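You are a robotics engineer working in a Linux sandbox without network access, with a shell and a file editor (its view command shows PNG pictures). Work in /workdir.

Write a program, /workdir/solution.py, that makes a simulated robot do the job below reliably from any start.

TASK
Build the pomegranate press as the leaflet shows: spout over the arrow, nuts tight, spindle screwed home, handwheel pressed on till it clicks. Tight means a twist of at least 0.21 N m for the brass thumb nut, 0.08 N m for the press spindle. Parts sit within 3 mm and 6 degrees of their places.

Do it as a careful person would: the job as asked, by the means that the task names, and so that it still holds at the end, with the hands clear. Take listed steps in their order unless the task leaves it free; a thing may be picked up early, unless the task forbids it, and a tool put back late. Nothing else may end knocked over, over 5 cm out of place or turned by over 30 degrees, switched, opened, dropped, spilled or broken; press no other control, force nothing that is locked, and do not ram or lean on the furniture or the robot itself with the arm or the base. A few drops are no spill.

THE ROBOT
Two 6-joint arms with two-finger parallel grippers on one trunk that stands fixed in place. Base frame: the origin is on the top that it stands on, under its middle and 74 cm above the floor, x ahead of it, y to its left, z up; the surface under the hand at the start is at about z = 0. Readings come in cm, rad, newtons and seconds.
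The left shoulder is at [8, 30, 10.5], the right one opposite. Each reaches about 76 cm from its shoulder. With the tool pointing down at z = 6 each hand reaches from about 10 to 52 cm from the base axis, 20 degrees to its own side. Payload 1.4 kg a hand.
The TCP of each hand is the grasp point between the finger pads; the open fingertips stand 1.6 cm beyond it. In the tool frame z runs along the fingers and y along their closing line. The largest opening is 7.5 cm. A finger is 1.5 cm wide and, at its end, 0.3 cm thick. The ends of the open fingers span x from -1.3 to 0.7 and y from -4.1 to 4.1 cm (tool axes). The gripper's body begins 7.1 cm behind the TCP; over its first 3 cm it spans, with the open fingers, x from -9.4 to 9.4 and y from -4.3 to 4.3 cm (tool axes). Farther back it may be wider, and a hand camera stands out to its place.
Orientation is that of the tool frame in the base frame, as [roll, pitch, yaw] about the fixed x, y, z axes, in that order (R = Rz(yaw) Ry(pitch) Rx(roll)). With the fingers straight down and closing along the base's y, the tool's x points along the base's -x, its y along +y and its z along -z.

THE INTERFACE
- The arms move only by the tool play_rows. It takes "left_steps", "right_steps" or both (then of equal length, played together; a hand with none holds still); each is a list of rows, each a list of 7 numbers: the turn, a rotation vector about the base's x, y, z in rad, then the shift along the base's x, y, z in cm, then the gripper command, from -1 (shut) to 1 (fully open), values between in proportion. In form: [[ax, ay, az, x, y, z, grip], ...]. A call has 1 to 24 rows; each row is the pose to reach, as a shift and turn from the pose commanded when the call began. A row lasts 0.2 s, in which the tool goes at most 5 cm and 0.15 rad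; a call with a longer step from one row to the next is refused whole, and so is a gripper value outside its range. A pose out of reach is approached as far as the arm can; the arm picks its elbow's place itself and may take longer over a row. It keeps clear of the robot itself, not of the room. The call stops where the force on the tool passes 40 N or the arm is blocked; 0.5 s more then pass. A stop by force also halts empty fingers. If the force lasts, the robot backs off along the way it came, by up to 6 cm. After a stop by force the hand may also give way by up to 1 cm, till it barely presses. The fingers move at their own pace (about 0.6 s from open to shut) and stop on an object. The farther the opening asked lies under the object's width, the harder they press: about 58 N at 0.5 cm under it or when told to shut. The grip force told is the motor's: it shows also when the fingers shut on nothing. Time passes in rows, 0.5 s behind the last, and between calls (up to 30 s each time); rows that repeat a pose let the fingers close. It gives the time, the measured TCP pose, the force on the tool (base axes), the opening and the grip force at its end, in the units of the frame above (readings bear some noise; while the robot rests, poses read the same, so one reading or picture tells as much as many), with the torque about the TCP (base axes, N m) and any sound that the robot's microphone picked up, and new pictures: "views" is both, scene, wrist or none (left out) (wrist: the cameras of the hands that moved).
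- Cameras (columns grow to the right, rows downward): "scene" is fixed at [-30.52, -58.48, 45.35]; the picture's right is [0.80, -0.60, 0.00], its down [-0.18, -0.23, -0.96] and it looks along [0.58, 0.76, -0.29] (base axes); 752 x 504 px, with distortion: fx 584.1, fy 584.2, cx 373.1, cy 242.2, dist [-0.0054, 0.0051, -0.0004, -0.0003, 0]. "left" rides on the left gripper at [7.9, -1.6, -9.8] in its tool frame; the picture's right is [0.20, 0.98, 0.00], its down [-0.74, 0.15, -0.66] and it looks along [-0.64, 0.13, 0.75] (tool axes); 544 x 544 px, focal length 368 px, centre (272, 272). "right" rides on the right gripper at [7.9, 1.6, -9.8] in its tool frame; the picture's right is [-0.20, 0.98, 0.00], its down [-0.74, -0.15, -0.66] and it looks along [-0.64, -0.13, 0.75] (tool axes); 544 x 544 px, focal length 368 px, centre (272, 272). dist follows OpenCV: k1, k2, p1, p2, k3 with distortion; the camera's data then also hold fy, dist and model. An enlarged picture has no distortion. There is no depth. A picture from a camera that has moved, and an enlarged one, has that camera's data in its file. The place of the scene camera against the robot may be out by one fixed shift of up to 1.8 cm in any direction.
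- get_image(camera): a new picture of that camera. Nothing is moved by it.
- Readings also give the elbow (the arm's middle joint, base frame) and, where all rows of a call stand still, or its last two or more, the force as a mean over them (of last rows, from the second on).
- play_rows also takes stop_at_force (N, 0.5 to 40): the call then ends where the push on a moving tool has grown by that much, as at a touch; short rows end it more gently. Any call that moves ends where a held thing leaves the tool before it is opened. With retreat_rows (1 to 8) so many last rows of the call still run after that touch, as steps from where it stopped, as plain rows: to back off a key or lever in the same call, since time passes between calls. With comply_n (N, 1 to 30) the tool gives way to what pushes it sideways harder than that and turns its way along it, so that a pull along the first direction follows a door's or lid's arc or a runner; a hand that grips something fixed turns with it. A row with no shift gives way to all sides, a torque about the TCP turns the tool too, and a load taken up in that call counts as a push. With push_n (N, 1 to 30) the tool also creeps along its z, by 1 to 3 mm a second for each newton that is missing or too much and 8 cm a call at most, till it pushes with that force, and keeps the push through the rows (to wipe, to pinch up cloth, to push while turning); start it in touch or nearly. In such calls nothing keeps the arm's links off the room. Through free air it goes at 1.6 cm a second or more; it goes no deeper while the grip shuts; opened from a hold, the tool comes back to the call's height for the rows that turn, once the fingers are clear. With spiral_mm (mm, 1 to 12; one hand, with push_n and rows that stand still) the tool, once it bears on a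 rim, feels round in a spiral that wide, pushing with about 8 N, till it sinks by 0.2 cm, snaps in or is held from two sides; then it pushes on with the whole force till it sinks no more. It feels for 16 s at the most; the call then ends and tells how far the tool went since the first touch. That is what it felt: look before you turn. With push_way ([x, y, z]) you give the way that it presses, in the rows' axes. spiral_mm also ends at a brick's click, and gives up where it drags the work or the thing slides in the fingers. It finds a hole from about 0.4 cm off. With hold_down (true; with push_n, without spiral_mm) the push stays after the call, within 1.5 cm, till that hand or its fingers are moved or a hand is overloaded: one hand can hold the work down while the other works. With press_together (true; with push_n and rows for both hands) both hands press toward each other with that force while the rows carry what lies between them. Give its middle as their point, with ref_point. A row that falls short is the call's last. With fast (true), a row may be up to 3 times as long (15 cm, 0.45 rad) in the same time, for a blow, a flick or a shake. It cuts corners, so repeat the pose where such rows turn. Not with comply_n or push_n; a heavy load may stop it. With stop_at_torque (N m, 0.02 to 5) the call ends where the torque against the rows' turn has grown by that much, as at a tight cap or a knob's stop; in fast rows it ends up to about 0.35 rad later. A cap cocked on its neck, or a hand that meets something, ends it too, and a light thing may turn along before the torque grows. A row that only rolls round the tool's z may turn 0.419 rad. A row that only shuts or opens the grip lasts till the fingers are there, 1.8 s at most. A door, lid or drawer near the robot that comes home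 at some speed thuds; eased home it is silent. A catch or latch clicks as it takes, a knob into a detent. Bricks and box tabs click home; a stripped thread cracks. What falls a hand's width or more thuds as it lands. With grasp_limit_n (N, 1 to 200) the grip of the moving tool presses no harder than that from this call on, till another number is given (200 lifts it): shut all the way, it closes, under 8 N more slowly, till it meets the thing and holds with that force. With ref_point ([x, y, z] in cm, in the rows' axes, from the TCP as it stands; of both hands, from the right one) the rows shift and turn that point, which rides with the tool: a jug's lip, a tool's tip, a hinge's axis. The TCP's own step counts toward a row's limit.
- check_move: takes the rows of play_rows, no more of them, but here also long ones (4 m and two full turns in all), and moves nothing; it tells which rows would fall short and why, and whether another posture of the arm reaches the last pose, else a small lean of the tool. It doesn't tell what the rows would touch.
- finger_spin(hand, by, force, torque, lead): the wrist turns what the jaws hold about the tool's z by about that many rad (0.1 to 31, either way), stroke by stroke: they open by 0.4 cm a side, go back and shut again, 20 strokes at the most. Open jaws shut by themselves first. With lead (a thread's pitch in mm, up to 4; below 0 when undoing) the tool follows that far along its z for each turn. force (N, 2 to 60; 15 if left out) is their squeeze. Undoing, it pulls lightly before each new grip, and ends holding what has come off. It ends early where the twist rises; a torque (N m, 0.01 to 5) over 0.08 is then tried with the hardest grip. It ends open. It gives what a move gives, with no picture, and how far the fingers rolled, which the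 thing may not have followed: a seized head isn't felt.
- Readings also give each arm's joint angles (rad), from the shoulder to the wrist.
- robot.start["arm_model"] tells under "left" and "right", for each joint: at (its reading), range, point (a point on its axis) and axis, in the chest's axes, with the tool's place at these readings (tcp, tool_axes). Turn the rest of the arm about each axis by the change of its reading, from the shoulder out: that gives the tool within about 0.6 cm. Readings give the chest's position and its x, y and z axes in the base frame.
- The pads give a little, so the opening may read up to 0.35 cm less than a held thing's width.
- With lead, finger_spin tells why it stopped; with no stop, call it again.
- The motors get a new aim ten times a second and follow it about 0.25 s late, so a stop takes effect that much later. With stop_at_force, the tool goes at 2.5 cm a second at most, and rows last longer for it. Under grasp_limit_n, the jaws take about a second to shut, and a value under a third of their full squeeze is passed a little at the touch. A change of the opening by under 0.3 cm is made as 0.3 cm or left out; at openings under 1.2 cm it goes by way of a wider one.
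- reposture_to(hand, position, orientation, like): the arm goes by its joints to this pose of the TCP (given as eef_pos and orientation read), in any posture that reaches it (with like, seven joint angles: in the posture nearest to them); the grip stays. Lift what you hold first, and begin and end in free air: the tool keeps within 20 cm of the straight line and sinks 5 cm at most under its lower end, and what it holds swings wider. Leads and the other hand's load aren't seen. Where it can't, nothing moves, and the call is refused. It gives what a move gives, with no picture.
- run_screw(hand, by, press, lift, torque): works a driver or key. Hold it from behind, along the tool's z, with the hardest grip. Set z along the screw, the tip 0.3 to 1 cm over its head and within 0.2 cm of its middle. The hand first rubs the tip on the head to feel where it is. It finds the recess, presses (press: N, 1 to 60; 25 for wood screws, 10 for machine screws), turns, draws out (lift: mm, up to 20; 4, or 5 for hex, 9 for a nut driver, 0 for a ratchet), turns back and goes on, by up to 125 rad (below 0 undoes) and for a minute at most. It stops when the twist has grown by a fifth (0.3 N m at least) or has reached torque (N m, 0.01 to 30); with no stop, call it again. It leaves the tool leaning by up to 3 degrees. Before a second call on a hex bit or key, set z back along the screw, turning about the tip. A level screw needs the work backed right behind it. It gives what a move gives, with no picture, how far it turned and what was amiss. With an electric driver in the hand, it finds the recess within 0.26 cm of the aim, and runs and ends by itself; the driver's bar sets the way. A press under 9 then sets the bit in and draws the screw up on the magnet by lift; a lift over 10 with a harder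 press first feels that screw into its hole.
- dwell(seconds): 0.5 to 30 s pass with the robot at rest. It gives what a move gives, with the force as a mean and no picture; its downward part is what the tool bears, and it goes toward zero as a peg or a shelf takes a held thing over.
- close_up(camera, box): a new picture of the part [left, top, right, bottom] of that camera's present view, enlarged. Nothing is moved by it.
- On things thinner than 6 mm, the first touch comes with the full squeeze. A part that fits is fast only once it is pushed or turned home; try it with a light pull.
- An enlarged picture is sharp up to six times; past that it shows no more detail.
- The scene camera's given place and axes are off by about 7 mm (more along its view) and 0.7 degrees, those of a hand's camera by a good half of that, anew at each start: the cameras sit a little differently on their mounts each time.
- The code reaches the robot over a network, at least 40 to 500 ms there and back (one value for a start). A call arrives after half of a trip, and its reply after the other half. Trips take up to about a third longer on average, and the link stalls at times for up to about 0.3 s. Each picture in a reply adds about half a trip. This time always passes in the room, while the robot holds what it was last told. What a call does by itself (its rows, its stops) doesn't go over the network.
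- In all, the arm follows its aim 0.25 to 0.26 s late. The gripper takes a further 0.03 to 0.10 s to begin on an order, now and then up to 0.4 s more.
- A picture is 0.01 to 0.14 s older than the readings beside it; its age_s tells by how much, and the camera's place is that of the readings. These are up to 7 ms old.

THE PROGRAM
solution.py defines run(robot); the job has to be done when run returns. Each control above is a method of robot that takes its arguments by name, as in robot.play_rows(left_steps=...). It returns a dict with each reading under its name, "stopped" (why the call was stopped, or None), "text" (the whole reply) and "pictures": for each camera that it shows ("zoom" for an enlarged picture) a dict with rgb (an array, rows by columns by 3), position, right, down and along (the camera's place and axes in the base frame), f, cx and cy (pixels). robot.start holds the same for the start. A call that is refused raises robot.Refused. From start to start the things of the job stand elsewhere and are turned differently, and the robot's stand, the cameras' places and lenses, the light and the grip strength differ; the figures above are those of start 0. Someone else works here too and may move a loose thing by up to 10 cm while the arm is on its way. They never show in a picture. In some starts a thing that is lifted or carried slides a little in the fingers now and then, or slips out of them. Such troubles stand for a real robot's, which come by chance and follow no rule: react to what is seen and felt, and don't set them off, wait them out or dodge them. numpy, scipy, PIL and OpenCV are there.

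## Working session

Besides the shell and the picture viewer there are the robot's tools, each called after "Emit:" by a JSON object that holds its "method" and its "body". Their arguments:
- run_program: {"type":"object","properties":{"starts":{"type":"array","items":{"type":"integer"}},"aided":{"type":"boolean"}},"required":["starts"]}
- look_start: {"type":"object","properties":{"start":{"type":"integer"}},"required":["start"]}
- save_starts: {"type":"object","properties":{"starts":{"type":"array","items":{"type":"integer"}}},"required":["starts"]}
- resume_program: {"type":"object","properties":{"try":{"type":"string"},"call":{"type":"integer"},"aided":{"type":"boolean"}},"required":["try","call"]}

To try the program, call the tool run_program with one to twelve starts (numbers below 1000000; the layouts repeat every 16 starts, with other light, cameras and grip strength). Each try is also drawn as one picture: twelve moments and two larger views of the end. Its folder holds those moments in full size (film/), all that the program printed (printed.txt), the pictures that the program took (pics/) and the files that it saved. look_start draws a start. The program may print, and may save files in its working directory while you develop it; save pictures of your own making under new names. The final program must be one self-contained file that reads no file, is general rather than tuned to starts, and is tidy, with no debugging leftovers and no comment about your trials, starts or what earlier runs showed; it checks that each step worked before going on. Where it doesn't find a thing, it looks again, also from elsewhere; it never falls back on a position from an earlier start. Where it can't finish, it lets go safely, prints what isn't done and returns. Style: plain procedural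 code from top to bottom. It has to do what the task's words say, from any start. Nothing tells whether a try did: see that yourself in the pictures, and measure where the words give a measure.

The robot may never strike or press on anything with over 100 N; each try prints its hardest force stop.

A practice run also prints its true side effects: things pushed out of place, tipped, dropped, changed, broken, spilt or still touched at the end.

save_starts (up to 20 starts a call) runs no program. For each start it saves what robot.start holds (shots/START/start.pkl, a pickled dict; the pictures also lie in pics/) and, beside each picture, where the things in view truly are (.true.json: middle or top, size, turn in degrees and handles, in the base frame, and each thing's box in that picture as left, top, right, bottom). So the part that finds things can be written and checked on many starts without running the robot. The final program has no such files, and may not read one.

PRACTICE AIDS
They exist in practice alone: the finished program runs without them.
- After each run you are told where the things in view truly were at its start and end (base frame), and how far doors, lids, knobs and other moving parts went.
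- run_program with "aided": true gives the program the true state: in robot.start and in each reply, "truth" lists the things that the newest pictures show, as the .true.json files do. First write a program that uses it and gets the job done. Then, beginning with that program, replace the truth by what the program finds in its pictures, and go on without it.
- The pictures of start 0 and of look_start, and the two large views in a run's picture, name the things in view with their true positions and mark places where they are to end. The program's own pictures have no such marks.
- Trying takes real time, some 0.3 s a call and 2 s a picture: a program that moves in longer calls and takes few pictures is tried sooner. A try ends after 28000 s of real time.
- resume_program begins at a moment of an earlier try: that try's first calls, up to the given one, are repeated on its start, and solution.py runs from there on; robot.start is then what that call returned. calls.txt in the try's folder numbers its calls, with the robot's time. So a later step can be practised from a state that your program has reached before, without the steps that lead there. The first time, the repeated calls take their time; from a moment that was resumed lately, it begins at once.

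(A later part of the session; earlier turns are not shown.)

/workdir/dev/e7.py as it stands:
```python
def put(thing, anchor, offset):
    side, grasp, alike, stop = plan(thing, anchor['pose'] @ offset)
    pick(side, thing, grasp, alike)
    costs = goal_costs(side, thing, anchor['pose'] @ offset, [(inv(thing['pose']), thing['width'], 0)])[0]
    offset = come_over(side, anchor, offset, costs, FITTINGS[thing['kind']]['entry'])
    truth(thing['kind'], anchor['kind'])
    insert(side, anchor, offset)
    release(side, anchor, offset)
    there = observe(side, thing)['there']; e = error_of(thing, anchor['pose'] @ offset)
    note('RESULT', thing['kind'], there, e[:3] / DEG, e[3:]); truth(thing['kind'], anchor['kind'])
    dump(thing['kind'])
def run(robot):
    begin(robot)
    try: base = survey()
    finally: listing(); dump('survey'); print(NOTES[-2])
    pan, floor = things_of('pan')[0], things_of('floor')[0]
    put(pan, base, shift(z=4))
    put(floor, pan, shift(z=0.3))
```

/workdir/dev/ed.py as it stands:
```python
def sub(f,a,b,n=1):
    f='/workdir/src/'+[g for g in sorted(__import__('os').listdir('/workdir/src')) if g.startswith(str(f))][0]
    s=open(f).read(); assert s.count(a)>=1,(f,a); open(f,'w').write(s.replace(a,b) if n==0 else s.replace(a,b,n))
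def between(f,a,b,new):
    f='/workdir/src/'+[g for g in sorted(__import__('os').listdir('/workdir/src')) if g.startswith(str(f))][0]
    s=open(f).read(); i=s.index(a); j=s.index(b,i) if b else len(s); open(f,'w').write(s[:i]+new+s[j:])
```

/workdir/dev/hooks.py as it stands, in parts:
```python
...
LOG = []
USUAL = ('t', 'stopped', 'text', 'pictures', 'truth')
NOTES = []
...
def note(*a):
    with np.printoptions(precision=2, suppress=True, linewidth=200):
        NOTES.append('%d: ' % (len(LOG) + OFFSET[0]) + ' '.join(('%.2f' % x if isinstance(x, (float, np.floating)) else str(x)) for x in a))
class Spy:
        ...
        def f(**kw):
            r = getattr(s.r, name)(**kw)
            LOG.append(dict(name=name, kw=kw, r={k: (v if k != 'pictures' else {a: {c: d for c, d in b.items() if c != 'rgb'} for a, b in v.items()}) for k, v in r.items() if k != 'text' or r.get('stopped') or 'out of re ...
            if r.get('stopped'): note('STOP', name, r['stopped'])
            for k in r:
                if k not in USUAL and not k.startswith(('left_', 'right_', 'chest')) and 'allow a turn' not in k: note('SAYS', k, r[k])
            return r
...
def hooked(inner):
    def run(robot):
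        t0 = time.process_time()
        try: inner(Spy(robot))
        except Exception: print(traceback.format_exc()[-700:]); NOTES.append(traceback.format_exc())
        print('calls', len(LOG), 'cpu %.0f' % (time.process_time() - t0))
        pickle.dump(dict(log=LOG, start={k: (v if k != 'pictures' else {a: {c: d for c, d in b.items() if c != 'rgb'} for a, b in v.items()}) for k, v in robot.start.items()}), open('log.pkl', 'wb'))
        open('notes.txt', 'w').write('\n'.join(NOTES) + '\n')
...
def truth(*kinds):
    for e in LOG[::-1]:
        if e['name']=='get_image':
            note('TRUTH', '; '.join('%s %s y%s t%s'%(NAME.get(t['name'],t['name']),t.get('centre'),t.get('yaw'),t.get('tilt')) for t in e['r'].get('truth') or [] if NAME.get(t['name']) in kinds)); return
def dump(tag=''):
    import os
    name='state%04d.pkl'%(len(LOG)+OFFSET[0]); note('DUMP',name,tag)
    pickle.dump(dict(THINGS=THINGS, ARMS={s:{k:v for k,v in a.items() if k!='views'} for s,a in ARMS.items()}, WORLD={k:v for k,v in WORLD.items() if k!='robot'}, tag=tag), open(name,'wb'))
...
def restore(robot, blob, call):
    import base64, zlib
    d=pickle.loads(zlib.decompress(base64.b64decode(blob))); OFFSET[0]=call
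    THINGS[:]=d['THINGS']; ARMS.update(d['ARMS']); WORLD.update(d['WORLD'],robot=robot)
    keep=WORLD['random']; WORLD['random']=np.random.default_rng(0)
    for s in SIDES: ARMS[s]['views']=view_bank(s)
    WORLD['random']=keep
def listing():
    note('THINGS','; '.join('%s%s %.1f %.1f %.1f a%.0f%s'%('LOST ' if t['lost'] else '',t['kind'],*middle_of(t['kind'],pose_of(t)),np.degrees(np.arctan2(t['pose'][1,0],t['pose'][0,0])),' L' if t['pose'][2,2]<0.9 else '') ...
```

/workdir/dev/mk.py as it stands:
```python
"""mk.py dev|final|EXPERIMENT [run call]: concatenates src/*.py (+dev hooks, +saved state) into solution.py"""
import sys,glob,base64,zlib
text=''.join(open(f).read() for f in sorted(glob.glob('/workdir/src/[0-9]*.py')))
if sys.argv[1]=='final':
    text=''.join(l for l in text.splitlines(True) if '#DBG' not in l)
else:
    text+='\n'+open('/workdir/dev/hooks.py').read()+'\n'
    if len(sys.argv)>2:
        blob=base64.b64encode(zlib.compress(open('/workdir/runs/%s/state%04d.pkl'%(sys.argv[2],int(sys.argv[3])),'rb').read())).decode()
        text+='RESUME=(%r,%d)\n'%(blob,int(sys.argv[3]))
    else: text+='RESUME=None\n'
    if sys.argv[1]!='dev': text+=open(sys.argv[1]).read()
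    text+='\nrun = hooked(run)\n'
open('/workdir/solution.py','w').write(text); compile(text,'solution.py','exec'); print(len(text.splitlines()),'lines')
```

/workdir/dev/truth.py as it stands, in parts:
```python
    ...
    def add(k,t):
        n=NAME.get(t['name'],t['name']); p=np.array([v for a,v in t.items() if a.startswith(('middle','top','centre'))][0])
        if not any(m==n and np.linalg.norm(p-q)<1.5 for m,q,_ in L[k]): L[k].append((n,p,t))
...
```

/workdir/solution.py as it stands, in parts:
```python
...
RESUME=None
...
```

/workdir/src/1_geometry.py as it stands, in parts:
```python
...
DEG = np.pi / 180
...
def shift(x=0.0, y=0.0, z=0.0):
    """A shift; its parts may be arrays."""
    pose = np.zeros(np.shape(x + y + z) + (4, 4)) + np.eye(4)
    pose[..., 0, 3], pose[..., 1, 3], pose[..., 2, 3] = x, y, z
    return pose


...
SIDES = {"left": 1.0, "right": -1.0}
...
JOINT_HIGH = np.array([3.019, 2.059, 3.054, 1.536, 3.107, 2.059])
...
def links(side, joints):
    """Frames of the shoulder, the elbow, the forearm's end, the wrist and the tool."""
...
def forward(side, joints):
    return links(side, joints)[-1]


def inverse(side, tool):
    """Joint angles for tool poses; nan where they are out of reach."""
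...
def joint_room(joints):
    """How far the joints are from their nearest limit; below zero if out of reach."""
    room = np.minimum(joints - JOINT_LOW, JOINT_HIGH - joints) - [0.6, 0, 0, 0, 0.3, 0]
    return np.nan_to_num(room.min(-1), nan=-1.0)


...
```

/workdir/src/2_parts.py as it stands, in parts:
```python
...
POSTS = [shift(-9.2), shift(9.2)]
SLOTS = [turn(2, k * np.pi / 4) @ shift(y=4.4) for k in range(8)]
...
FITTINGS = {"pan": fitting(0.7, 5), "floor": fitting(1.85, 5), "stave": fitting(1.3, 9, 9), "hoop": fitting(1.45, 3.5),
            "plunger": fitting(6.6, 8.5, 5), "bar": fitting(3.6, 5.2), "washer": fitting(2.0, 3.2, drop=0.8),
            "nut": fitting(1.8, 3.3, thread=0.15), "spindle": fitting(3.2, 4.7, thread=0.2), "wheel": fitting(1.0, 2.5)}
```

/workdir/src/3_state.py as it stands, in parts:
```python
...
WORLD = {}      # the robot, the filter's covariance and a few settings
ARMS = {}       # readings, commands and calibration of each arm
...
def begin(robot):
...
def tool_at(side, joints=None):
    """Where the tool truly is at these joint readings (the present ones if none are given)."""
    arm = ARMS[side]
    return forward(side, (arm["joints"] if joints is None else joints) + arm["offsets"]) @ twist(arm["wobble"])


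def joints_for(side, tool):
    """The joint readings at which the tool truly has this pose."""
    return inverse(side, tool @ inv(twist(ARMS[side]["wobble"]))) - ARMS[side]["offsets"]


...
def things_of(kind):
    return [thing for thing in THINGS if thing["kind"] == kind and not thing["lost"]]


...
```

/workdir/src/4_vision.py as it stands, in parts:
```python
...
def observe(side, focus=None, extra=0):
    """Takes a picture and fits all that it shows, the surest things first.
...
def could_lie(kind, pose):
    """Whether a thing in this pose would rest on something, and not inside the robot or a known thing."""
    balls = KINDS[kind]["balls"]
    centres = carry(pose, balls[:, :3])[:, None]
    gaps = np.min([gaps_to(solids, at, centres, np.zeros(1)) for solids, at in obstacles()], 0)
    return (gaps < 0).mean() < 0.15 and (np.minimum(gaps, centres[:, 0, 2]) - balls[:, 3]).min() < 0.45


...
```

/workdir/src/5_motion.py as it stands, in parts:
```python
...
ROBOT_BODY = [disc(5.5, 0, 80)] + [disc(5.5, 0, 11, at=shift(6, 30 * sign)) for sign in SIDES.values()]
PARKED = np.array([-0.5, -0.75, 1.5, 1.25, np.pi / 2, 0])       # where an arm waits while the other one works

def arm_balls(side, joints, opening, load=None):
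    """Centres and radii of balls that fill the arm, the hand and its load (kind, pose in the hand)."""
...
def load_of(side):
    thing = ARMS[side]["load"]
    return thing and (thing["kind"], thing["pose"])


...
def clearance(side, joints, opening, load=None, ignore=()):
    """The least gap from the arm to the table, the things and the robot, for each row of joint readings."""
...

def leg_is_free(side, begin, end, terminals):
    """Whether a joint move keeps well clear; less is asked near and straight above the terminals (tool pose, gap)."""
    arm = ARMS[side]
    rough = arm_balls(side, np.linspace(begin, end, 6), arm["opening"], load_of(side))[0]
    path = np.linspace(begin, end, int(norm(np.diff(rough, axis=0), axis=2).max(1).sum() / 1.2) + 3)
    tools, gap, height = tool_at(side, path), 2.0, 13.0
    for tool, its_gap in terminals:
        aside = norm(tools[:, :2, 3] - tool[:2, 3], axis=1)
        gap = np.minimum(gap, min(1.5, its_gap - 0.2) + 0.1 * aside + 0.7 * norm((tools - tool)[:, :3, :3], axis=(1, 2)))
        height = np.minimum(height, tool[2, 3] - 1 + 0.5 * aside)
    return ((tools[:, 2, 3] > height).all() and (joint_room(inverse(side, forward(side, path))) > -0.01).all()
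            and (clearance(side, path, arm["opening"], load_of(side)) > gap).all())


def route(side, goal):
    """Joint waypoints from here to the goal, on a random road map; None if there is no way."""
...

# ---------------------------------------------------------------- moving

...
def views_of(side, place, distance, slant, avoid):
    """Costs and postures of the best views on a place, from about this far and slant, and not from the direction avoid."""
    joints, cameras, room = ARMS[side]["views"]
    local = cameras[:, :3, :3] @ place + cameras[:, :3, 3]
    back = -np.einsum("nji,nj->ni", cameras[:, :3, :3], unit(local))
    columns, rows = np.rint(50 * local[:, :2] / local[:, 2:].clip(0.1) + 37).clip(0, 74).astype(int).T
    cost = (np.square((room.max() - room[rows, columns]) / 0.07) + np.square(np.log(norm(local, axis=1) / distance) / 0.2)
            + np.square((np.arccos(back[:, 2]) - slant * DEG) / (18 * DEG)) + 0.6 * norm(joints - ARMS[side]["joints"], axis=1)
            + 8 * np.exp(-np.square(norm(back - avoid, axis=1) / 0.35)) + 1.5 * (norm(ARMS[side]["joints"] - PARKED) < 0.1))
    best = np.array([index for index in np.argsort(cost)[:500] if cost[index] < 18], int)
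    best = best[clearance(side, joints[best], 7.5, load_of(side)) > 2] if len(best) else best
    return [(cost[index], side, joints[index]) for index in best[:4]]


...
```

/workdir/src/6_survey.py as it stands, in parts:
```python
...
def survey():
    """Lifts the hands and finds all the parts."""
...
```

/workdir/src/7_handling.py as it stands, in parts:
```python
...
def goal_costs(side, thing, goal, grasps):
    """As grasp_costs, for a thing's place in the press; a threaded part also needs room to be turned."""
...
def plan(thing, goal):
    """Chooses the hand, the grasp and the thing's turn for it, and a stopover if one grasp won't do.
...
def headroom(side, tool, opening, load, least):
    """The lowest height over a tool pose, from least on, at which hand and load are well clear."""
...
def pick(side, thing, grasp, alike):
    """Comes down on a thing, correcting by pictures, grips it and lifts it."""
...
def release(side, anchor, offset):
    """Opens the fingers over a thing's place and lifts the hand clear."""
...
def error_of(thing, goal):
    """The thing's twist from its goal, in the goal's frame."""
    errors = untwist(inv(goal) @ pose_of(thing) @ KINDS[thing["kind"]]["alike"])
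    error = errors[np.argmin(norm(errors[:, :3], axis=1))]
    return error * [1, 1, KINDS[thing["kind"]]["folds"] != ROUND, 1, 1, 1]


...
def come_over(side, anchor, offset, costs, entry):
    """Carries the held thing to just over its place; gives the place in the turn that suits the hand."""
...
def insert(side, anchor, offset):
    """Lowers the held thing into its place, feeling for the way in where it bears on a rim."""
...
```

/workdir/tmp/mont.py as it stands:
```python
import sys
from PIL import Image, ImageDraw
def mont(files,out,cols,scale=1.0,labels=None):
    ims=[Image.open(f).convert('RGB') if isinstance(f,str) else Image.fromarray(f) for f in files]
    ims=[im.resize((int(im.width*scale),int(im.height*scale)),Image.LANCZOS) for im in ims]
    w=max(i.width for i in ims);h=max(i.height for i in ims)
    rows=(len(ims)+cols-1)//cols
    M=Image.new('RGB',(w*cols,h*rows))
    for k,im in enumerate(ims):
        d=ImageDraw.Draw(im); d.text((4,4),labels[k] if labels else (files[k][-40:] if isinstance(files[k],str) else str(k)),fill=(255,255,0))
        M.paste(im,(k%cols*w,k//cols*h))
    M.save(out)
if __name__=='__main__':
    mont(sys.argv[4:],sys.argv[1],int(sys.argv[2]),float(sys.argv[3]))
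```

Emit:
{"method": "run_program", "body": {"starts": [32,34], "aided": true}}

```text
start 32: the program ran to its end; ended at 8 s after 6 calls; force stops 0; side effects: none; picture: runs/012_start32/film.png
truly, at the start (base frame, cm): juice pan middle [11.7, 54.2, 1.1], turned -34.0 degrees; basket floor middle [43.6, 48.6, 0.9], turned -101.0 degrees; oak stave middle [23.0, 10.9, 4.3], turned -101.0 degrees; oak stave middle [22.2, 6.4, 4.3], turned -101.0 degrees; oak stave middle [21.3, 2.0, 4.3], turned -101.0 degrees; oak stave middle [20.4, -2.4, 4.3], turned -101.0 degrees; oak stave middle [27.7, 9.9, 4.3], turned -101.0 degrees; oak stave middle [26.9, 5.5, 4.3], turned -101.0 degrees; oak stave middle [26.0, 1.1, 4.3], turned -101.0 degrees; oak stave middle [25.1, -3.3, 4.3], turned -101.0 degrees; basket hoop middle [39.8, 9.2, 0.9], turned -86.0 degrees; pressing plunger middle [38.9, 62.1, 4.2], turned -79.0 degrees; crossbar middle [42.6, 28.2, 0.8], turned -90.0 degrees; washer middle [41.1, -3.0, 2.7], turned -90.0 degrees; washer middle [41.1, -7.0, 2.7], turned -90.0 degrees; brass thumb nut middle [14.5, 3.8, 1.0], turned -57.0 degrees
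truly, at the end (base frame, cm): juice pan middle [11.7, 54.2, 1.1], turned -34.0 degrees; basket floor middle [43.6, 48.6, 0.9], turned -101.0 degrees; oak stave middle [23.0, 10.9, 4.3], turned -101.0 degrees; oak stave middle [22.2, 6.4, 4.3], turned -101.0 degrees; oak stave middle [21.3, 2.0, 4.3], turned -101.0 degrees; oak stave middle [20.4, -2.4, 4.3], turned -101.0 degrees; oak stave middle [27.7, 9.9, 4.3], turned -101.0 degrees; oak stave middle [26.9, 5.5, 4.3], turned -101.0 degrees; oak stave middle [26.0, 1.1, 4.3], turned -101.0 degrees; oak stave middle [25.1, -3.3, 4.3], turned -101.0 degrees; basket hoop middle [39.8, 9.2, 0.9], turned -86.0 degrees; pressing plunger middle [38.9, 62.1, 4.2], turned -79.0 degrees; crossbar middle [42.6, 28.2, 0.8], turned -90.0 degrees; washer middle [41.1, -3.0, 2.7], turned -90.0 degrees; washer middle [41.1, -7.0, 2.7], turned -90.0 degrees; brass thumb nut middle [14.5, 3.8, 1.0], turned -57.0 degrees
6: THINGS LOST base 0.0 -0.0 9.9 a0 pics 2
 -40)], 44):
           ~~~~~~^^^^^^^^^^^^^^^^^^^^^^^^^^^^^^^^^^^^^^^^^^^^^^^^^^^^^^^^^^^^^^^^^^^^^^^^^^^
  File "solution.py", line 1208, in search
    side = look_at(np.r_[place[:2], 0.0], distance, slant)
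  File "solution.py", line 1157, in look_at
    travel(side, joints, None if ARMS[side]["load"] else 7.5)
    ~~~~~~^^^^^^^^^^^^^^^^^^^^^^^^^^^^^^^^^^^^^^^^^^^^^^^^^^^
  File "solution.py", line 1096, in travel
    park(other_side(side))
    ~~~~^^^^^^^^^^^^^^^^^^
  File "solution.py", line 1115, in park
    travel(side, PARKED)
    ~~~~~~^^^^^^^^^^^^^^
  File "solution.py", line 1103, in travel
    raise Trouble("the arm finds no free way")
<run_path>.Trouble: the arm finds no free way

calls 6 cpu 2

start 34: the program ran to its end; ended at 9 s after 6 calls; force stops 0; side effects: none; picture: runs/012_start34/film.png
truly, at the start (base frame, cm): juice pan middle [26.1, 33.3, 1.1], turned -59.0 degrees; basket floor middle [44.3, 29.0, 0.9], turned -93.0 degrees; oak stave middle [16.1, -12.5, 4.3], turned -86.0 degrees; oak stave middle [16.5, -17.0, 4.3], turned -86.0 degrees; oak stave middle [16.8, -21.5, 4.3], turned -86.0 degrees; oak stave middle [17.2, -26.0, 4.3], turned -86.0 degrees; oak stave middle [20.9, -12.2, 4.3], turned -86.0 degrees; oak stave middle [21.3, -16.6, 4.3], turned -86.0 degrees; oak stave middle [21.6, -21.1, 4.3], turned -86.0 degrees; oak stave middle [22.0, -25.6, 4.3], turned -86.0 degrees; basket hoop middle [38.3, -12.9, 0.9], turned -93.0 degrees; pressing plunger middle [43.8, 42.3, 4.2], turned -161.0 degrees; crossbar middle [46.6, 10.3, 0.8], turned 93.0 degrees; washer middle [44.0, -24.1, 2.7], turned -83.0 degrees; washer middle [44.5, -28.1, 2.7], turned -83.0 degrees; brass thumb nut middle [47.7, -17.4, 1.0], turned -179.0 degrees
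truly, at the end (base frame, cm): juice pan middle [26.1, 33.3, 1.1], turned -59.0 degrees; basket floor middle [44.3, 29.0, 0.9], turned -93.0 degrees; oak stave middle [16.1, -12.5, 4.3], turned -86.0 degrees; oak stave middle [16.5, -17.0, 4.3], turned -86.0 degrees; oak stave middle [16.8, -21.5, 4.3], turned -86.0 degrees; oak stave middle [17.2, -26.0, 4.3], turned -86.0 degrees; oak stave middle [20.9, -12.2, 4.3], turned -86.0 degrees; oak stave middle [21.3, -16.6, 4.3], turned -86.0 degrees; oak stave middle [21.6, -21.1, 4.3], turned -86.0 degrees; oak stave middle [22.0, -25.6, 4.3], turned -86.0 degrees; basket hoop middle [38.3, -12.9, 0.9], turned -93.0 degrees; pressing plunger middle [43.8, 42.3, 4.2], turned -161.0 degrees; crossbar middle [46.6, 10.3, 0.8], turned 93.0 degrees; washer middle [44.0, -24.1, 2.7], turned -83.0 degrees; washer middle [44.5, -28.1, 2.7], turned -83.0 degrees; brass thumb nut middle [47.7, -17.4, 1.0], turned -179.0 degrees
6: THINGS LOST base 0.0 -0.0 9.9 a0 pics 2
 -40)], 44):
           ~~~~~~^^^^^^^^^^^^^^^^^^^^^^^^^^^^^^^^^^^^^^^^^^^^^^^^^^^^^^^^^^^^^^^^^^^^^^^^^^^
  File "solution.py", line 1208, in search
    side = look_at(np.r_[place[:2], 0.0], distance, slant)
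  File "solution.py", line 1157, in look_at
    travel(side, joints, None if ARMS[side]["load"] else 7.5)
    ~~~~~~^^^^^^^^^^^^^^^^^^^^^^^^^^^^^^^^^^^^^^^^^^^^^^^^^^^
  File "solution.py", line 1096, in travel
    park(other_side(side))
    ~~~~^^^^^^^^^^^^^^^^^^
  File "solution.py", line 1115, in park
    travel(side, PARKED)
    ~~~~~~^^^^^^^^^^^^^^
  File "solution.py", line 1103, in travel
    raise Trouble("the arm finds no free way")
<run_path>.Trouble: the arm finds no free way

calls 6 cpu 2
```

```bash
cd /workdir; cat > dev/off.py <<'E'
"""offline: load the source, hooks and a saved state"""
import pickle,glob,sys,os,time,numpy as np,base64,zlib
exec(compile(''.join(open(f).read() for f in sorted(glob.glob('/workdir/src/[0-9]*.py')))+open('/workdir/dev/hooks.py').read(),'all','exec'))
np.set_printoptions(precision=2,suppress=True,linewidth=200)
def load(run,call):
    restore(None,base64.b64encode(zlib.compress(open('/workdir/runs/%s/state%04d.pkl'%(run,call),'rb').read())),call)
E
cat > tmp/t1.py <<'E'
exec(open('/workdir/dev/off.py').read())
load('012_start32',6)
for P in ([-0.5,-0.75,1.5,1.25,np.pi/2,0],[-0.5,-0.6,1.5,1.25,np.pi/2,0],[-0.5,-0.5,1.6,1.1,np.pi/2,0]):
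  P=np.array(P)
  print(forward('right',P)[:3,3],clearance('right',P,7.5),joint_room(P),joint_room(inverse('right',forward('right',P))),[f[:3,3] for f in links('right',P)])
print(clearance('right',ARMS['right']['joints'],7.5), ARMS['right']['joints'])
path=np.linspace(ARMS['right']['joints'],PARKED,10); print(clearance('right',path,7.5))
E
python tmp/t1.py
```

```text
[ 20.33 -37.83  37.83] [3.] 0.28600000000000003 -1.0 [array([  7.76, -30.96,  10.5 ]), array([ -8.04, -22.33,  29.82]), array([  2.77, -28.23,  51.83]), array([  8.67, -31.46,  48.75]), array([ 20.33, -37.83,  37.83])]
[ 23.78 -39.71  35.38] [3.] 0.28600000000000003 0.2860000000000005 [array([  7.76, -30.96,  10.5 ]), array([ -5.33, -23.81,  32.29]), array([  8.24, -31.23,  52.22]), array([ 13.68, -34.19,  48.17]), array([ 23.78, -39.71,  35.38])]
[ 28.2  -42.13  32.43] [3.] 0.43599999999999994 0.4360000000000004 [array([  7.76, -30.96,  10.5 ]), array([ -3.35, -24.89,  33.67]), array([ 13.42, -34.05,  50.13]), array([ 18.67, -36.92,  45.77]), array([ 28.2 , -42.13,  32.43])]
[3.] [ 0.02 -0.05  1.24  1.4   1.58  0.02]
[3. 3. 3. 3. 3. 3. 3. 3. 3. 3.]
```

```bash
cd /workdir; sed -i 's/PARKED = np.array(\[-0.5, -0.75, 1.5, 1.25/PARKED = np.array([-0.5, -0.55, 1.5, 1.25/' src/5_motion.py; sed -i 's/print(traceback.format_exc()\[-700:\])/print(traceback.format_exc()[-300:])/' dev/hooks.py; python dev/mk.py dev/e7.py
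```

```text
1607 lines
```

Emit:
{"method": "run_program", "body": {"starts": [32,34], "aided": true}}

```text
start 32: the program ran to its end; ended at 104 s after 42 calls; force stops 0; side effects: none; picture: runs/013_start32/film.png
truly, at the start (base frame, cm): juice pan middle [11.7, 54.2, 1.1], turned -34.0 degrees; basket floor middle [43.6, 48.6, 0.9], turned -101.0 degrees; oak stave middle [23.0, 10.9, 4.3], turned -101.0 degrees; oak stave middle [22.2, 6.4, 4.3], turned -101.0 degrees; oak stave middle [21.3, 2.0, 4.3], turned -101.0 degrees; oak stave middle [20.4, -2.4, 4.3], turned -101.0 degrees; oak stave middle [27.7, 9.9, 4.3], turned -101.0 degrees; oak stave middle [26.9, 5.5, 4.3], turned -101.0 degrees; oak stave middle [26.0, 1.1, 4.3], turned -101.0 degrees; oak stave middle [25.1, -3.3, 4.3], turned -101.0 degrees; basket hoop middle [39.8, 9.2, 0.9], turned -86.0 degrees; pressing plunger middle [38.9, 62.1, 4.2], turned -79.0 degrees; crossbar middle [42.6, 28.2, 0.8], turned -90.0 degrees; washer middle [41.1, -3.0, 2.7], turned -90.0 degrees; washer middle [41.1, -7.0, 2.7], turned -90.0 degrees; brass thumb nut middle [14.5, 3.8, 1.0], turned -57.0 degrees
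truly, at the end (base frame, cm): juice pan middle [11.7, 54.2, 1.1], turned -34.0 degrees; basket floor middle [43.6, 48.6, 0.9], turned -101.0 degrees; oak stave middle [23.0, 10.9, 4.3], turned -101.0 degrees; oak stave middle [22.2, 6.4, 4.3], turned -101.0 degrees; oak stave middle [21.3, 2.0, 4.3], turned -101.0 degrees; oak stave middle [20.4, -2.4, 4.3], turned -101.0 degrees; oak stave middle [27.7, 9.9, 4.3], turned -101.0 degrees; oak stave middle [26.9, 5.5, 4.3], turned -101.0 degrees; oak stave middle [26.0, 1.1, 4.3], turned -101.0 degrees; oak stave middle [25.1, -3.3, 4.3], turned -101.0 degrees; basket hoop middle [39.8, 9.2, 0.9], turned -86.0 degrees; pressing plunger middle [38.9, 62.1, 4.2], turned -79.0 degrees; crossbar middle [42.6, 28.2, 0.8], turned -90.0 degrees; washer middle [41.1, -3.0, 2.7], turned -90.0 degrees; washer middle [41.1, -7.0, 2.7], turned -90.0 degrees; brass thumb nut middle [14.5, 3.8, 1.0], turned -57.0 degrees
42: THINGS LOST base 33.4 28.5 9.9 a38 pics 16
e 1601, in run
    try: base = survey()
                ~~~~~~^^
  File "solution.py", line 1250, in survey
    base = find_base()
  File "solution.py", line 1236, in find_base
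    raise Trouble("the base of the press is not to be found")
<run_path>.Trouble: the base of the press is not to be found

calls 42 cpu 15

start 34: the program ran to its end; ended at 181 s after 77 calls; force stops 0; side effects: pr pan is still touched; picture: runs/013_start34/film.png
truly, at the start (base frame, cm): juice pan middle [26.1, 33.3, 1.1], turned -59.0 degrees; basket floor middle [44.3, 29.0, 0.9], turned -93.0 degrees; oak stave middle [16.1, -12.5, 4.3], turned -86.0 degrees; oak stave middle [16.5, -17.0, 4.3], turned -86.0 degrees; oak stave middle [16.8, -21.5, 4.3], turned -86.0 degrees; oak stave middle [17.2, -26.0, 4.3], turned -86.0 degrees; oak stave middle [20.9, -12.2, 4.3], turned -86.0 degrees; oak stave middle [21.3, -16.6, 4.3], turned -86.0 degrees; oak stave middle [21.6, -21.1, 4.3], turned -86.0 degrees; oak stave middle [22.0, -25.6, 4.3], turned -86.0 degrees; basket hoop middle [38.3, -12.9, 0.9], turned -93.0 degrees; pressing plunger middle [43.8, 42.3, 4.2], turned -161.0 degrees; crossbar middle [46.6, 10.3, 0.8], turned 93.0 degrees; washer middle [44.0, -24.1, 2.7], turned -83.0 degrees; washer middle [44.5, -28.1, 2.7], turned -83.0 degrees; brass thumb nut middle [47.7, -17.4, 1.0], turned -179.0 degrees
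truly, at the end (base frame, cm): juice pan middle [25.4, 33.0, 3.1], turned -61.0 degrees; basket floor middle [44.3, 29.0, 0.9], turned -93.0 degrees; oak stave middle [16.1, -12.5, 4.3], turned -86.0 degrees; oak stave middle [16.5, -17.0, 4.3], turned -86.0 degrees; oak stave middle [16.8, -21.5, 4.3], turned -86.0 degrees; oak stave middle [17.2, -26.0, 4.3], turned -86.0 degrees; oak stave middle [20.9, -12.2, 4.3], turned -86.0 degrees; oak stave middle [21.3, -16.6, 4.3], turned -86.0 degrees; oak stave middle [21.6, -21.1, 4.3], turned -86.0 degrees; oak stave middle [22.0, -25.6, 4.3], turned -86.0 degrees; basket hoop middle [38.3, -12.9, 0.9], turned -93.0 degrees; pressing plunger middle [43.8, 42.3, 4.2], turned -161.0 degrees; crossbar middle [46.6, 10.3, 0.8], turned 93.0 degrees; washer middle [44.0, -24.1, 2.7], turned -83.0 degrees; washer middle [44.5, -28.1, 2.7], turned -83.0 degrees; brass thumb nut middle [47.7, -17.4, 1.0], turned -179.0 degrees
65: THINGS base 30.2 7.4 9.9 a-91; rack 18.6 -19.5 1.0 a93; bar 47.0 9.3 0.8 a91; pan 27.1 32.9 0.9 a-59; floor 45.1 28.1 0.7 a2; hoop 38.0 -13.8 1.1 a0; block 43.1 -27.2 1.5 a5; plunger 44.9 41.4 4.1 a0; wheel 59.5 39.0 1.1 a0; nut 47.3 -18.5 0.8 a0; nut 43.7 -2.6 0.8 a0; spindle 44.4 28.2 1.0 a-96 L pics 28
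  File "solution.py", line 1480, in come_over
    travel(side, joints_for(side, shift(z=height) @ tool))
    ~~~~~~^^^^^^^^^^^^^^^^^^^^^^^^^^^^^^^^^^^^^^^^^^^^^^^^
  File "solution.py", line 1103, in travel
    raise Trouble("the arm finds no free way")
<run_path>.Trouble: the arm finds no free way

calls 77 cpu 45
```

```bash
cd /workdir; head -30 runs/013_start32/notes.txt | cut -c1-150; python tmp/mont.py tmp/m.jpg 4 0.45 $(ls runs/013_start32/v*.jpg | head -8); grep -A32 DUMP runs/013_start34/notes.txt | cut -c1-200
```

```text
1: SAYS taken 
1: fingers left 0.99 1.53
4: SAYS taken 
4: fingers right 0.99 1.53
9: SAYS taken 
9: fingers left 0.95 0.70
9: fits 
11: SAYS taken 
11: fingers left 0.95 0.57
11: fits 
13: SAYS taken 
13: fingers left 0.90 0.62
13: fits 
17: SAYS taken 
17: fingers right 1.00 0.54
17: fits 
19: SAYS taken 
19: fingers right 1.00 0.31
19: fits 
21: SAYS taken 
21: fingers right 1.00 0.51
21: fits 
23: SAYS taken 
23: fingers right 0.99 0.32
23: fits 
26: SAYS taken 
26: fingers left 0.97 0.52
26: fits 
29: SAYS taken 
29: fingers left 0.99 0.61
65: DUMP state0065.pkl survey
65: plan pan 0 1.35 0.54 grasp [-0.   -0.   -0.26 -1.94 -6.58  2.1 ] False
68: SAYS taken 
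68: fits bar:0.93/15/0.7 floor:0.90/51/1.4 pan:0.83/221/1.8
68:   settle [-0.11 -0.04  0.97] 1.20 [0.28 0.54 0.45 0.2  0.45 0.37] [ 0.11  0.15  0.02 -0.16  0.13 -0.06]
69:   settle [-0.1  -0.03 -0.08] 0.40 [0.29 0.52 0.44 0.21 0.44 0.37] [ 0.05  0.01 -0.03 -0.22  0.19 -0.04]
70: SAYS taken 
70: fits bar:0.95/21/0.7 floor:0.91/44/0.7 pan:0.81/199/1.1
70:   settle [-0.14 -0.03  0.22] 0.40 [0.29 0.52 0.44 0.21 0.44 0.37] [ 0.05  0.01 -0.03 -0.22  0.19 -0.04]
71:   settle [-0.05 -0.05 -0.08] 0.39 [0.32 0.49 0.44 0.2  0.45 0.39] [-0.15 -0.24 -0.06 -0.21  0.13 -0.17]
71:   settle [-0.05 -0.05  1.62] 0.39 [0.32 0.49 0.44 0.2  0.45 0.39] [-0.15 -0.24 -0.06 -0.21  0.13 -0.17]
72:   settle [-0.03  0.02  0.04] 0.43 [0.32 0.46 0.46 0.24 0.45 0.38] [-0.17 -0.47  0.13 -0.45  0.08 -0.12]
73: SAYS taken 
73: fits bar:1.00/17/0.8 floor:0.89/34/0.8 pan:0.75/172/1.2
73:   settle [-0.03  0.03  0.02] 0.49 [0.32 0.46 0.46 0.24 0.45 0.38] [-0.17 -0.47  0.13 -0.45  0.08 -0.12]
73: before grip [-0.01 -0.   -0.   -0.04  0.02  0.02]
76: SAYS taken 
76: fits bar:0.95/21/0.4 floor:0.81/34/0.7 pan:0.89/145/1.8
76: in hand [-0.   -0.    0.03 -0.11 -0.01 -0.01] 0.32
Traceback (most recent call last):
  File "solution.py", line 1552, in run
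    try: inner(Spy(robot))
         ~~~~~^^^^^^^^^^^^
  File "solution.py", line 1604, in run
    put(pan, base, shift(z=4))
    ~~~^^^^^^^^^^^^^^^^^^^^^^^
  File "solution.py", line 1592, in put
    offset = come_over(side, anchor, offset, costs, FITTINGS[thing['kind']]['entry'])
  File "solution.py", line 1480, in come_over
    travel(side, joints_for(side, shift(z=height) @ tool))
    ~~~~~~^^^^^^^^^^^^^^^^^^^^^^^^^^^^^^^^^^^^^^^^^^^^^^^^
  File "solution.py", line 1103, in travel
    raise Trouble("the arm finds no free way")
```

View /workdir/tmp/m.jpg

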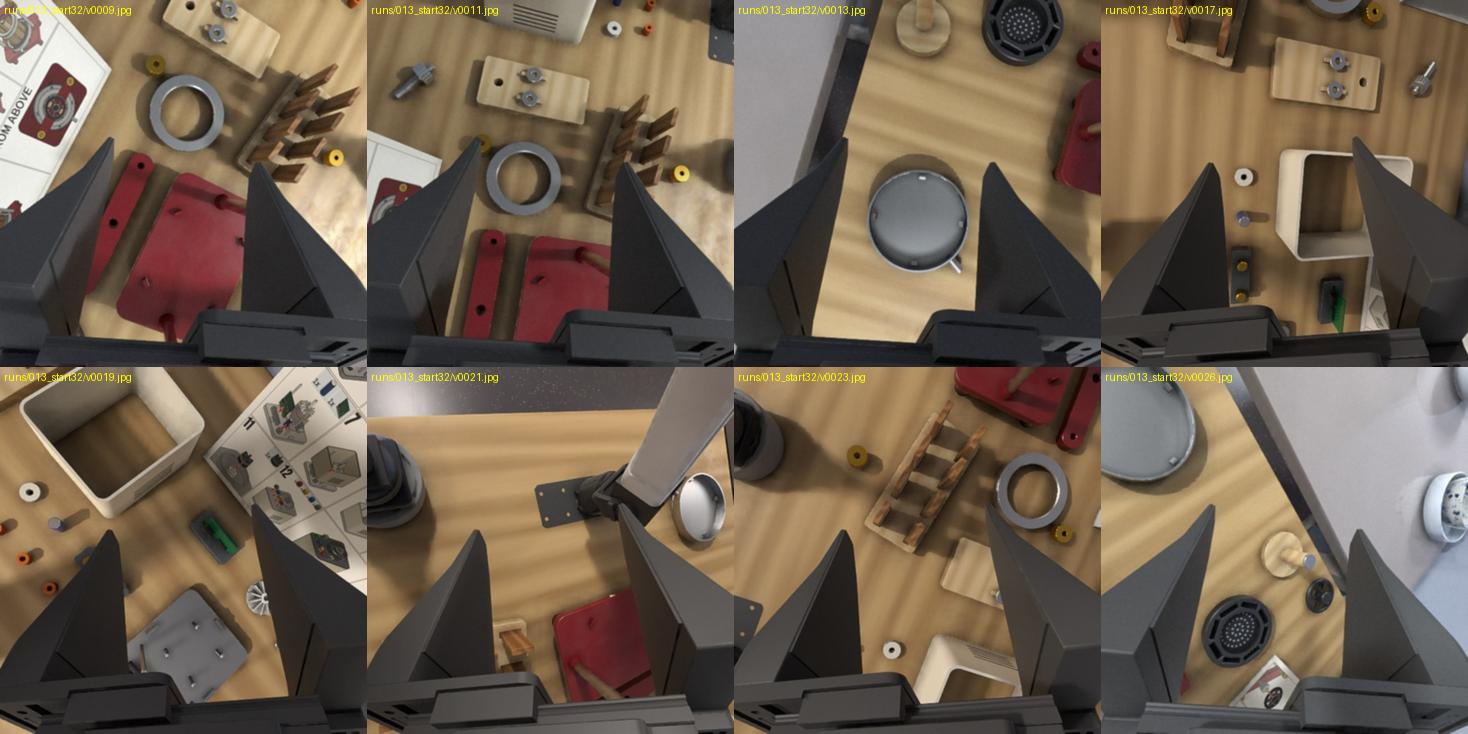

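```bash
cd /workdir; sed -i "s/USUAL = ('t',/USUAL = ('taken', 't',/" dev/hooks.py; grep -E "detect" runs/013_start34/notes.txt | cut -c1-100; python - <<'E'
import pickle
L=pickle.load(open('/workdir/dev/layouts.pkl','rb'))
for k in range(16): print(k,'; '.join('%s %s t%s'%(n,[round(float(v)) for v in p[:2]]+[float(p[2])],t.get('tilt')) for n,p,t in L[k] if n in('nut','spindle')))
E
```

```text
9: detect base 0.83 [29.64  7.38  0.  ]
12: detect base 0.91 [29.96  8.66  0.  ]
14: detect hoop 0.79 [ 37.86 -13.05   0.  ]
14: detect full block 0.98 [ 42.96 -26.51   0.15]
14: detect nut 0.84 [ 47.38 -17.74   0.  ]
14: detect nut 0.82 [43.12 -1.98  0.  ]
16: detect hoop 0.68 [ 37.5  -12.81   0.  ]
18: detect full block 0.99 [ 42.83 -26.39   0.25]
20: detect nut 0.93 [ 46.99 -17.74   0.  ]
22: detect nut 0.92 [43.08 -1.82  0.  ]
25: detect floor 0.94 [44.49 28.34  0.  ]
25: detect wheel 0.96 [59.05 39.66  0.  ]
25: detect spindle 0.65 [42.62 29.05  2.31]
27: detect floor 0.93 [44.77 28.7   0.  ]
29: detect wheel 0.88 [59.12 39.47  0.  ]
31: detect spindle 0.59 [48.71 28.78  0.56]
33: detect spindle 0.59 [41.62 27.06  2.31]
35: detect spindle 0.66 [47.8  27.88  0.56]
37: detect bar 0.69 [47.37  9.59  0.  ]
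37: detect pan 0.85 [27.76 33.47  0.12]
39: detect bar 0.93 [47.01  9.33  0.  ]
41: detect pan 0.95 [27.76 33.44  0.07]
43: detect full rack 0.78 [ 18.34 -19.39   0.  ]
45: detect full rack 0.82 [ 18.13 -19.68   0.  ]
63: detect plunger 0.80 [44.82 41.16  0.  ]
65: detect plunger 0.89 [44.83 41.16  0.  ]
0 nut [14, 4, 1.0] t0; nut [47, 5, 1.0] t0
1 nut [26, -13, 1.0] t0; spindle [56, 0, 1.2] t80; nut [17, 16, 1.0] t0
2 nut [48, -17, 1.0] t0
3 nut [31, -12, 1.0] t0
4 nut [59, 1, 1.0] t0
5 nut [46, 23, 1.0] t0; nut [18, -11, 1.0] t0; spindle [27, -7, 1.2] t80
6 nut [42, 6, 1.0] t0; nut [45, 12, 2.8] t0
7 nut [18, -5, 1.0] t0; nut [52, -11, 2.8] t0
8 nut [36, 55, 1.0] t0; nut [34, 12, 1.0] t0; spindle [52, 19, 1.2] t80
9 nut [40, 5, 1.3] t90; nut [43, -5, 1.0] t0
10 nut [13, -14, 1.0] t0; nut [16, -23, 1.0] t0
11 nut [48, 9, 1.0] t0
12 nut [16, 6, 1.0] t0
13 nut [43, -4, 2.8] t1
14 nut [52, 2, 1.0] t0; nut [44, 18, 1.0] t0
15 nut [47, 15, 1.0] t0; nut [14, 3, 1.0] t0
```

```bash
cd /workdir; cat >> dev/off.py <<'E'
class Fake:
    """kinematic stand-in: the arm goes where it is told, pictures confirm everything"""
    Refused=RuntimeError
    def __init__(s): s.T={k:ARMS[k]['command'].copy() for k in SIDES}; s.w={k:ARMS[k]['opening'] for k in SIDES}; s.n=0; s.stop=0
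    def reply(s):
        r=dict(stopped=None,text=''); LOG.append(dict(name='play',r={}))
        for k,T in s.T.items():
            r[k+'_eef_pos']=T[:3,3].copy(); r[k+'_orientation']=Rotation.from_matrix(T[:3,:3]).as_euler('xyz'); r[k+'_gripper_width']=s.w[k]; r[k+'_joint angles']=np.zeros(7)
            r[k+'_force']=r[k+'_ft_torque']=np.zeros(3)
        return r
    def play_rows(s,**kw):
        for k in SIDES:
            if k+'_steps' in kw:
                a=kw[k+'_steps'][-1]; s.n+=len(kw[k+'_steps']); T=s.T[k].copy(); T[:3,:3]=Rotation.from_rotvec(a[:3]).as_matrix()@T[:3,:3]; T[:3,3]+=a[3:6]; s.T[k]=T; s.w[k]=max((a[6]+1)*3.75,s.stop)
        return s.reply()
    def reposture_to(s,**kw): return s.reply()
def fake():
    global observe,grip,learn_slack,fit_thing
    F=WORLD['robot']=Fake(); observe=lambda *a,**k: dict(there=True); learn_slack=lambda *a: None; fit_thing=lambda *a: True
    for a in ARMS.values(): a['slack']=np.zeros(6); a['bias']=np.zeros(6)
    real=grip
    def grip(side,thing,grasp): F.stop=grasp[1]; real(side,thing,grasp)
    real_release=release
    def rel(*a): F.stop=0; real_release(*a)
    globals()['release']=rel
    return F
E
cat > tmp/t1.py <<'E'
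exec(open('/workdir/dev/off.py').read())
load('013_start34',65); F=fake()
base,pan=things_of('base')[0],things_of('pan')[0]; offset=shift(z=4); thing=pan
t0=time.time(); side, grasp, alike, stop = plan(thing, base['pose'] @ offset); print(time.time()-t0)
pick(side, thing, grasp, alike)
tool=base['pose']@offset@inv(thing['pose']); h=headroom(side,tool,0.3,load_of(side),1.9); print(h)
goal=joints_for(side,shift(z=h)@tool); print(goal,ARMS[side]['joints'],tool_at(side)[:3,3],tool[:3,3])
ends=np.array([ARMS[side]['joints'],goal]); print(clearance(side,ends,0.3,load_of(side)))
print(clearance(side,np.linspace(*ends,12),0.3,load_of(side)))
for k in range(3):
    t0=time.time(); r=route(side,goal); print(r,time.time()-t0)
E
python tmp/t1.py
```

```text
0.6784801483154297
1.9
[ 0.96  0.12  1.89  1.18  1.58 -0.9 ] [ 0.13 -0.37  2.44  1.12  1.58 -1.18] [21.31 31.73  4.86] [23.67  9.48  6.07]
[2.75 1.53]
[ 2.75  3.    3.    1.31 -0.15 -0.9  -0.17 -0.28  0.02  0.9  -1.16  1.53]
None 3.6292102336883545
None 3.509354829788208
None 3.5987470149993896
```

```bash
cd /workdir; python - <<'E'
exec(open('/workdir/dev/ed.py').read())
between(5,'def leg_is_free','# ---------------------------------------------------------------- moving','''def well_clear(side, joints, terminals):
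    """Which postures are high and clear enough; less is asked near and straight above the terminals (tool pose, gap)."""
    tools, gap, height = tool_at(side, joints), 2.0, 13.0
    for tool, its_gap in terminals:
        aside = norm(tools[:, :2, 3] - tool[:2, 3], axis=1)
        gap = np.minimum(gap, min(1.5, its_gap - 0.25) + 0.08 * aside + 0.7 * norm((tools - tool)[:, :3, :3], axis=(1, 2)))
        height = np.minimum(height, tool[2, 3] - 1 + 0.5 * aside)
    return ((tools[:, 2, 3] > height) & (joint_room(inverse(side, forward(side, joints))) > -0.01)
            & (clearance(side, joints, ARMS[side]["opening"], load_of(side)) > gap))


def leg_is_free(side, begin, end, terminals):
    rough = arm_balls(side, np.linspace(begin, end, 6), ARMS[side]["opening"], load_of(side))[0]
    path = np.linspace(begin, end, int(norm(np.diff(rough, axis=0), axis=2).max(1).sum() / 1.2) + 3)
    return well_clear(side, path[2::4], terminals).all() and well_clear(side, path, terminals).all()


def route(side, goal):
    """Joint waypoints from here to the goal, on a random road map; None if there is no way."""
    ends, random = np.array([ARMS[side]["joints"], goal]), WORLD["random"]
    tools = tool_at(side, ends)
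    terminals = list(zip(tools, clearance(side, ends, ARMS[side]["opening"], load_of(side))))
    if leg_is_free(side, *ends, terminals):
        return ends
    moves = [(0, 0, z) for z in (2, 4, 7, 11, 15)] + [(way * np.cos(angle), way * np.sin(angle), z) for way, z in (
        (4, 2), (7, 7), (11, 5)) for angle in np.arange(12) * np.pi / 6]
    exits = joints_for(side, shift(*np.transpose(moves))[:, None] @ tools).reshape(-1, 6)
    for count in (200, 700):
        nodes = ends[0] + random.uniform(-0.3, 1.3, (count, 1)).clip(0, 1) * (ends[1] - ends[0])
        nodes += random.uniform(0.2, 1, (count, 1)) * random.normal([0, -0.25, -0.35, 0, 0, 0], [0.3, 0.25, 0.25, 0.2, 0.25, 0.4], (count, 6))
        nodes[:, 3] = nodes[:, 3].clip(max=JOINT_HIGH[3] - 0.05)
        nodes = np.vstack([nodes, exits])
        nodes = nodes[joint_room(nodes) > 0.03]
        nodes = np.vstack([ends, nodes[well_clear(side, nodes, terminals)]])
        cost, checked = norm((nodes[:, None] - nodes) * [1.5, 1.5, 1.2, 0.8, 0.6, 0.4], axis=2) ** 1.15 + 0.25, set()
        for _ in range(count // 2):
            before, chain = dijkstra(cost, indices=0, return_predecessors=True)[1], [1]
            while chain[0] > 0:
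                chain.insert(0, before[chain[0]])
            if chain[0] < 0:
                break
            for a, b in zip(chain, chain[1:]):
                if (a, b) not in checked and not leg_is_free(side, nodes[a], nodes[b], terminals):
                    near_a, near_b = cost[a] < 0.5, cost[b] < 0.5
                    near_a[a] = near_b[b] = True
                    cost *= 1 + 0.25 * (np.outer(near_a, near_b) | np.outer(near_b, near_a)) * (cost > 0.5)
                    cost[a, b] = cost[b, a] = 0
                    break
                checked.add((a, b))
            else:
                return nodes[chain]
    return None


''')
sub(5,'''/ 0.07) + np.square(np.log(norm(local, axis=1) / distance) / 0.2)
''','''/ 0.07) + np.square((rows - 20) / 15)
            + np.square(np.log(norm(local, axis=1) / distance) / 0.2)
''')
sub(4,'''    return (gaps < 0).mean() < 0.15 and''','''    return (gaps - balls[:, 3] < -0.35).mean() < 0.12 and''')
E
python tmp/t1.py
```

```text
0.6322321891784668
1.9
[ 0.96  0.12  1.89  1.18  1.58 -0.9 ] [ 0.13 -0.37  2.44  1.12  1.58 -1.18] [21.31 31.73  4.86] [23.67  9.48  6.07]
[2.75 1.53]
[ 2.75  3.    3.    1.31 -0.15 -0.9  -0.17 -0.28  0.02  0.9  -1.16  1.53]
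[[ 0.13 -0.37  2.44  1.12  1.58 -1.18]
 [ 0.2  -0.34  2.28  1.13  1.61 -1.14]
 [ 0.28 -0.43  1.91  0.93  1.81 -1.65]
 [ 0.8  -0.13  1.74  1.07  1.58 -1.11]
 [ 0.87  0.01  1.79  1.21  1.67 -1.11]
 [ 0.96  0.12  1.89  1.18  1.58 -0.9 ]] 6.216927528381348
[[ 0.13 -0.37  2.44  1.12  1.58 -1.18]
 [ 0.19 -0.37  2.28  1.11  1.63 -1.22]
 [ 0.29 -0.44  2.1   1.06  1.76 -1.3 ]
 [ 0.46 -0.13  1.58  1.08  1.68 -1.39]
 [ 0.96  0.11  1.82  1.26  1.58 -0.9 ]
 [ 0.96  0.12  1.89  1.18  1.58 -0.9 ]] 7.0354979038238525
[[ 0.13 -0.37  2.44  1.12  1.58 -1.18]
 [ 0.64 -0.4   1.58  1.15  1.84 -1.26]
 [ 0.96  0.12  1.89  1.18  1.58 -0.9 ]] 2.701944351196289
```

```bash
cd /workdir; python - <<'E'
s=open('/workdir/dev/hooks.py').read()
s=s.replace("NOTES.append(traceback.format_exc())","NOTES.append(traceback.format_exc()); dump('crash')")
open('/workdir/dev/hooks.py','w').write(s)
E
cat > dev/e7.py <<'E'
def put(thing, anchor, offset):
    if thing['placed']: return
    side, grasp, alike, stop = plan(thing, anchor['pose'] @ offset)
    pick(side, thing, grasp, alike)
    costs = goal_costs(side, thing, anchor['pose'] @ offset, [(inv(thing['pose']), thing['width'], 0)])[0]
    offset = come_over(side, anchor, offset, costs, FITTINGS[thing['kind']]['entry'])
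    truth(thing['kind'], anchor['kind'])
    insert(side, anchor, offset)
    release(side, anchor, offset)
    there = observe(side, thing)['there']; e = error_of(thing, anchor['pose'] @ offset)
    note('RESULT', thing['kind'], there, e[:3] / DEG, e[3:]); truth(thing['kind'], anchor['kind'])
    thing['placed'] = True
    dump(thing['kind'])
def run(robot):
    if RESUME: restore(robot, *RESUME)
    else:
        begin(robot)
        try: survey()
        finally: listing(); dump('survey'); print(NOTES[-2])
    base, pan, floor, hoop, plunger, bar = (things_of(k)[0] for k in ('base', 'pan', 'floor', 'hoop', 'plunger', 'bar'))
    put(pan, base, shift(z=4))
    put(floor, pan, shift(z=0.3))
    slots = sorted(SLOTS, key=lambda s: -(floor['pose'] @ s)[0, 3])
    for stave, slot in zip(things_of('stave'), slots): put(stave, floor, slot @ shift(z=0.5))
    put(hoop, floor, shift(z=6.55))
    put(plunger, floor, shift(z=1.75))
    put(bar, base, shift(z=16))
    for washer, post in zip(things_of('washer'), POSTS): put(washer, base, post @ shift(z=17.57))
E
python dev/mk.py dev/e7.py
```

```text
1619 lines
```

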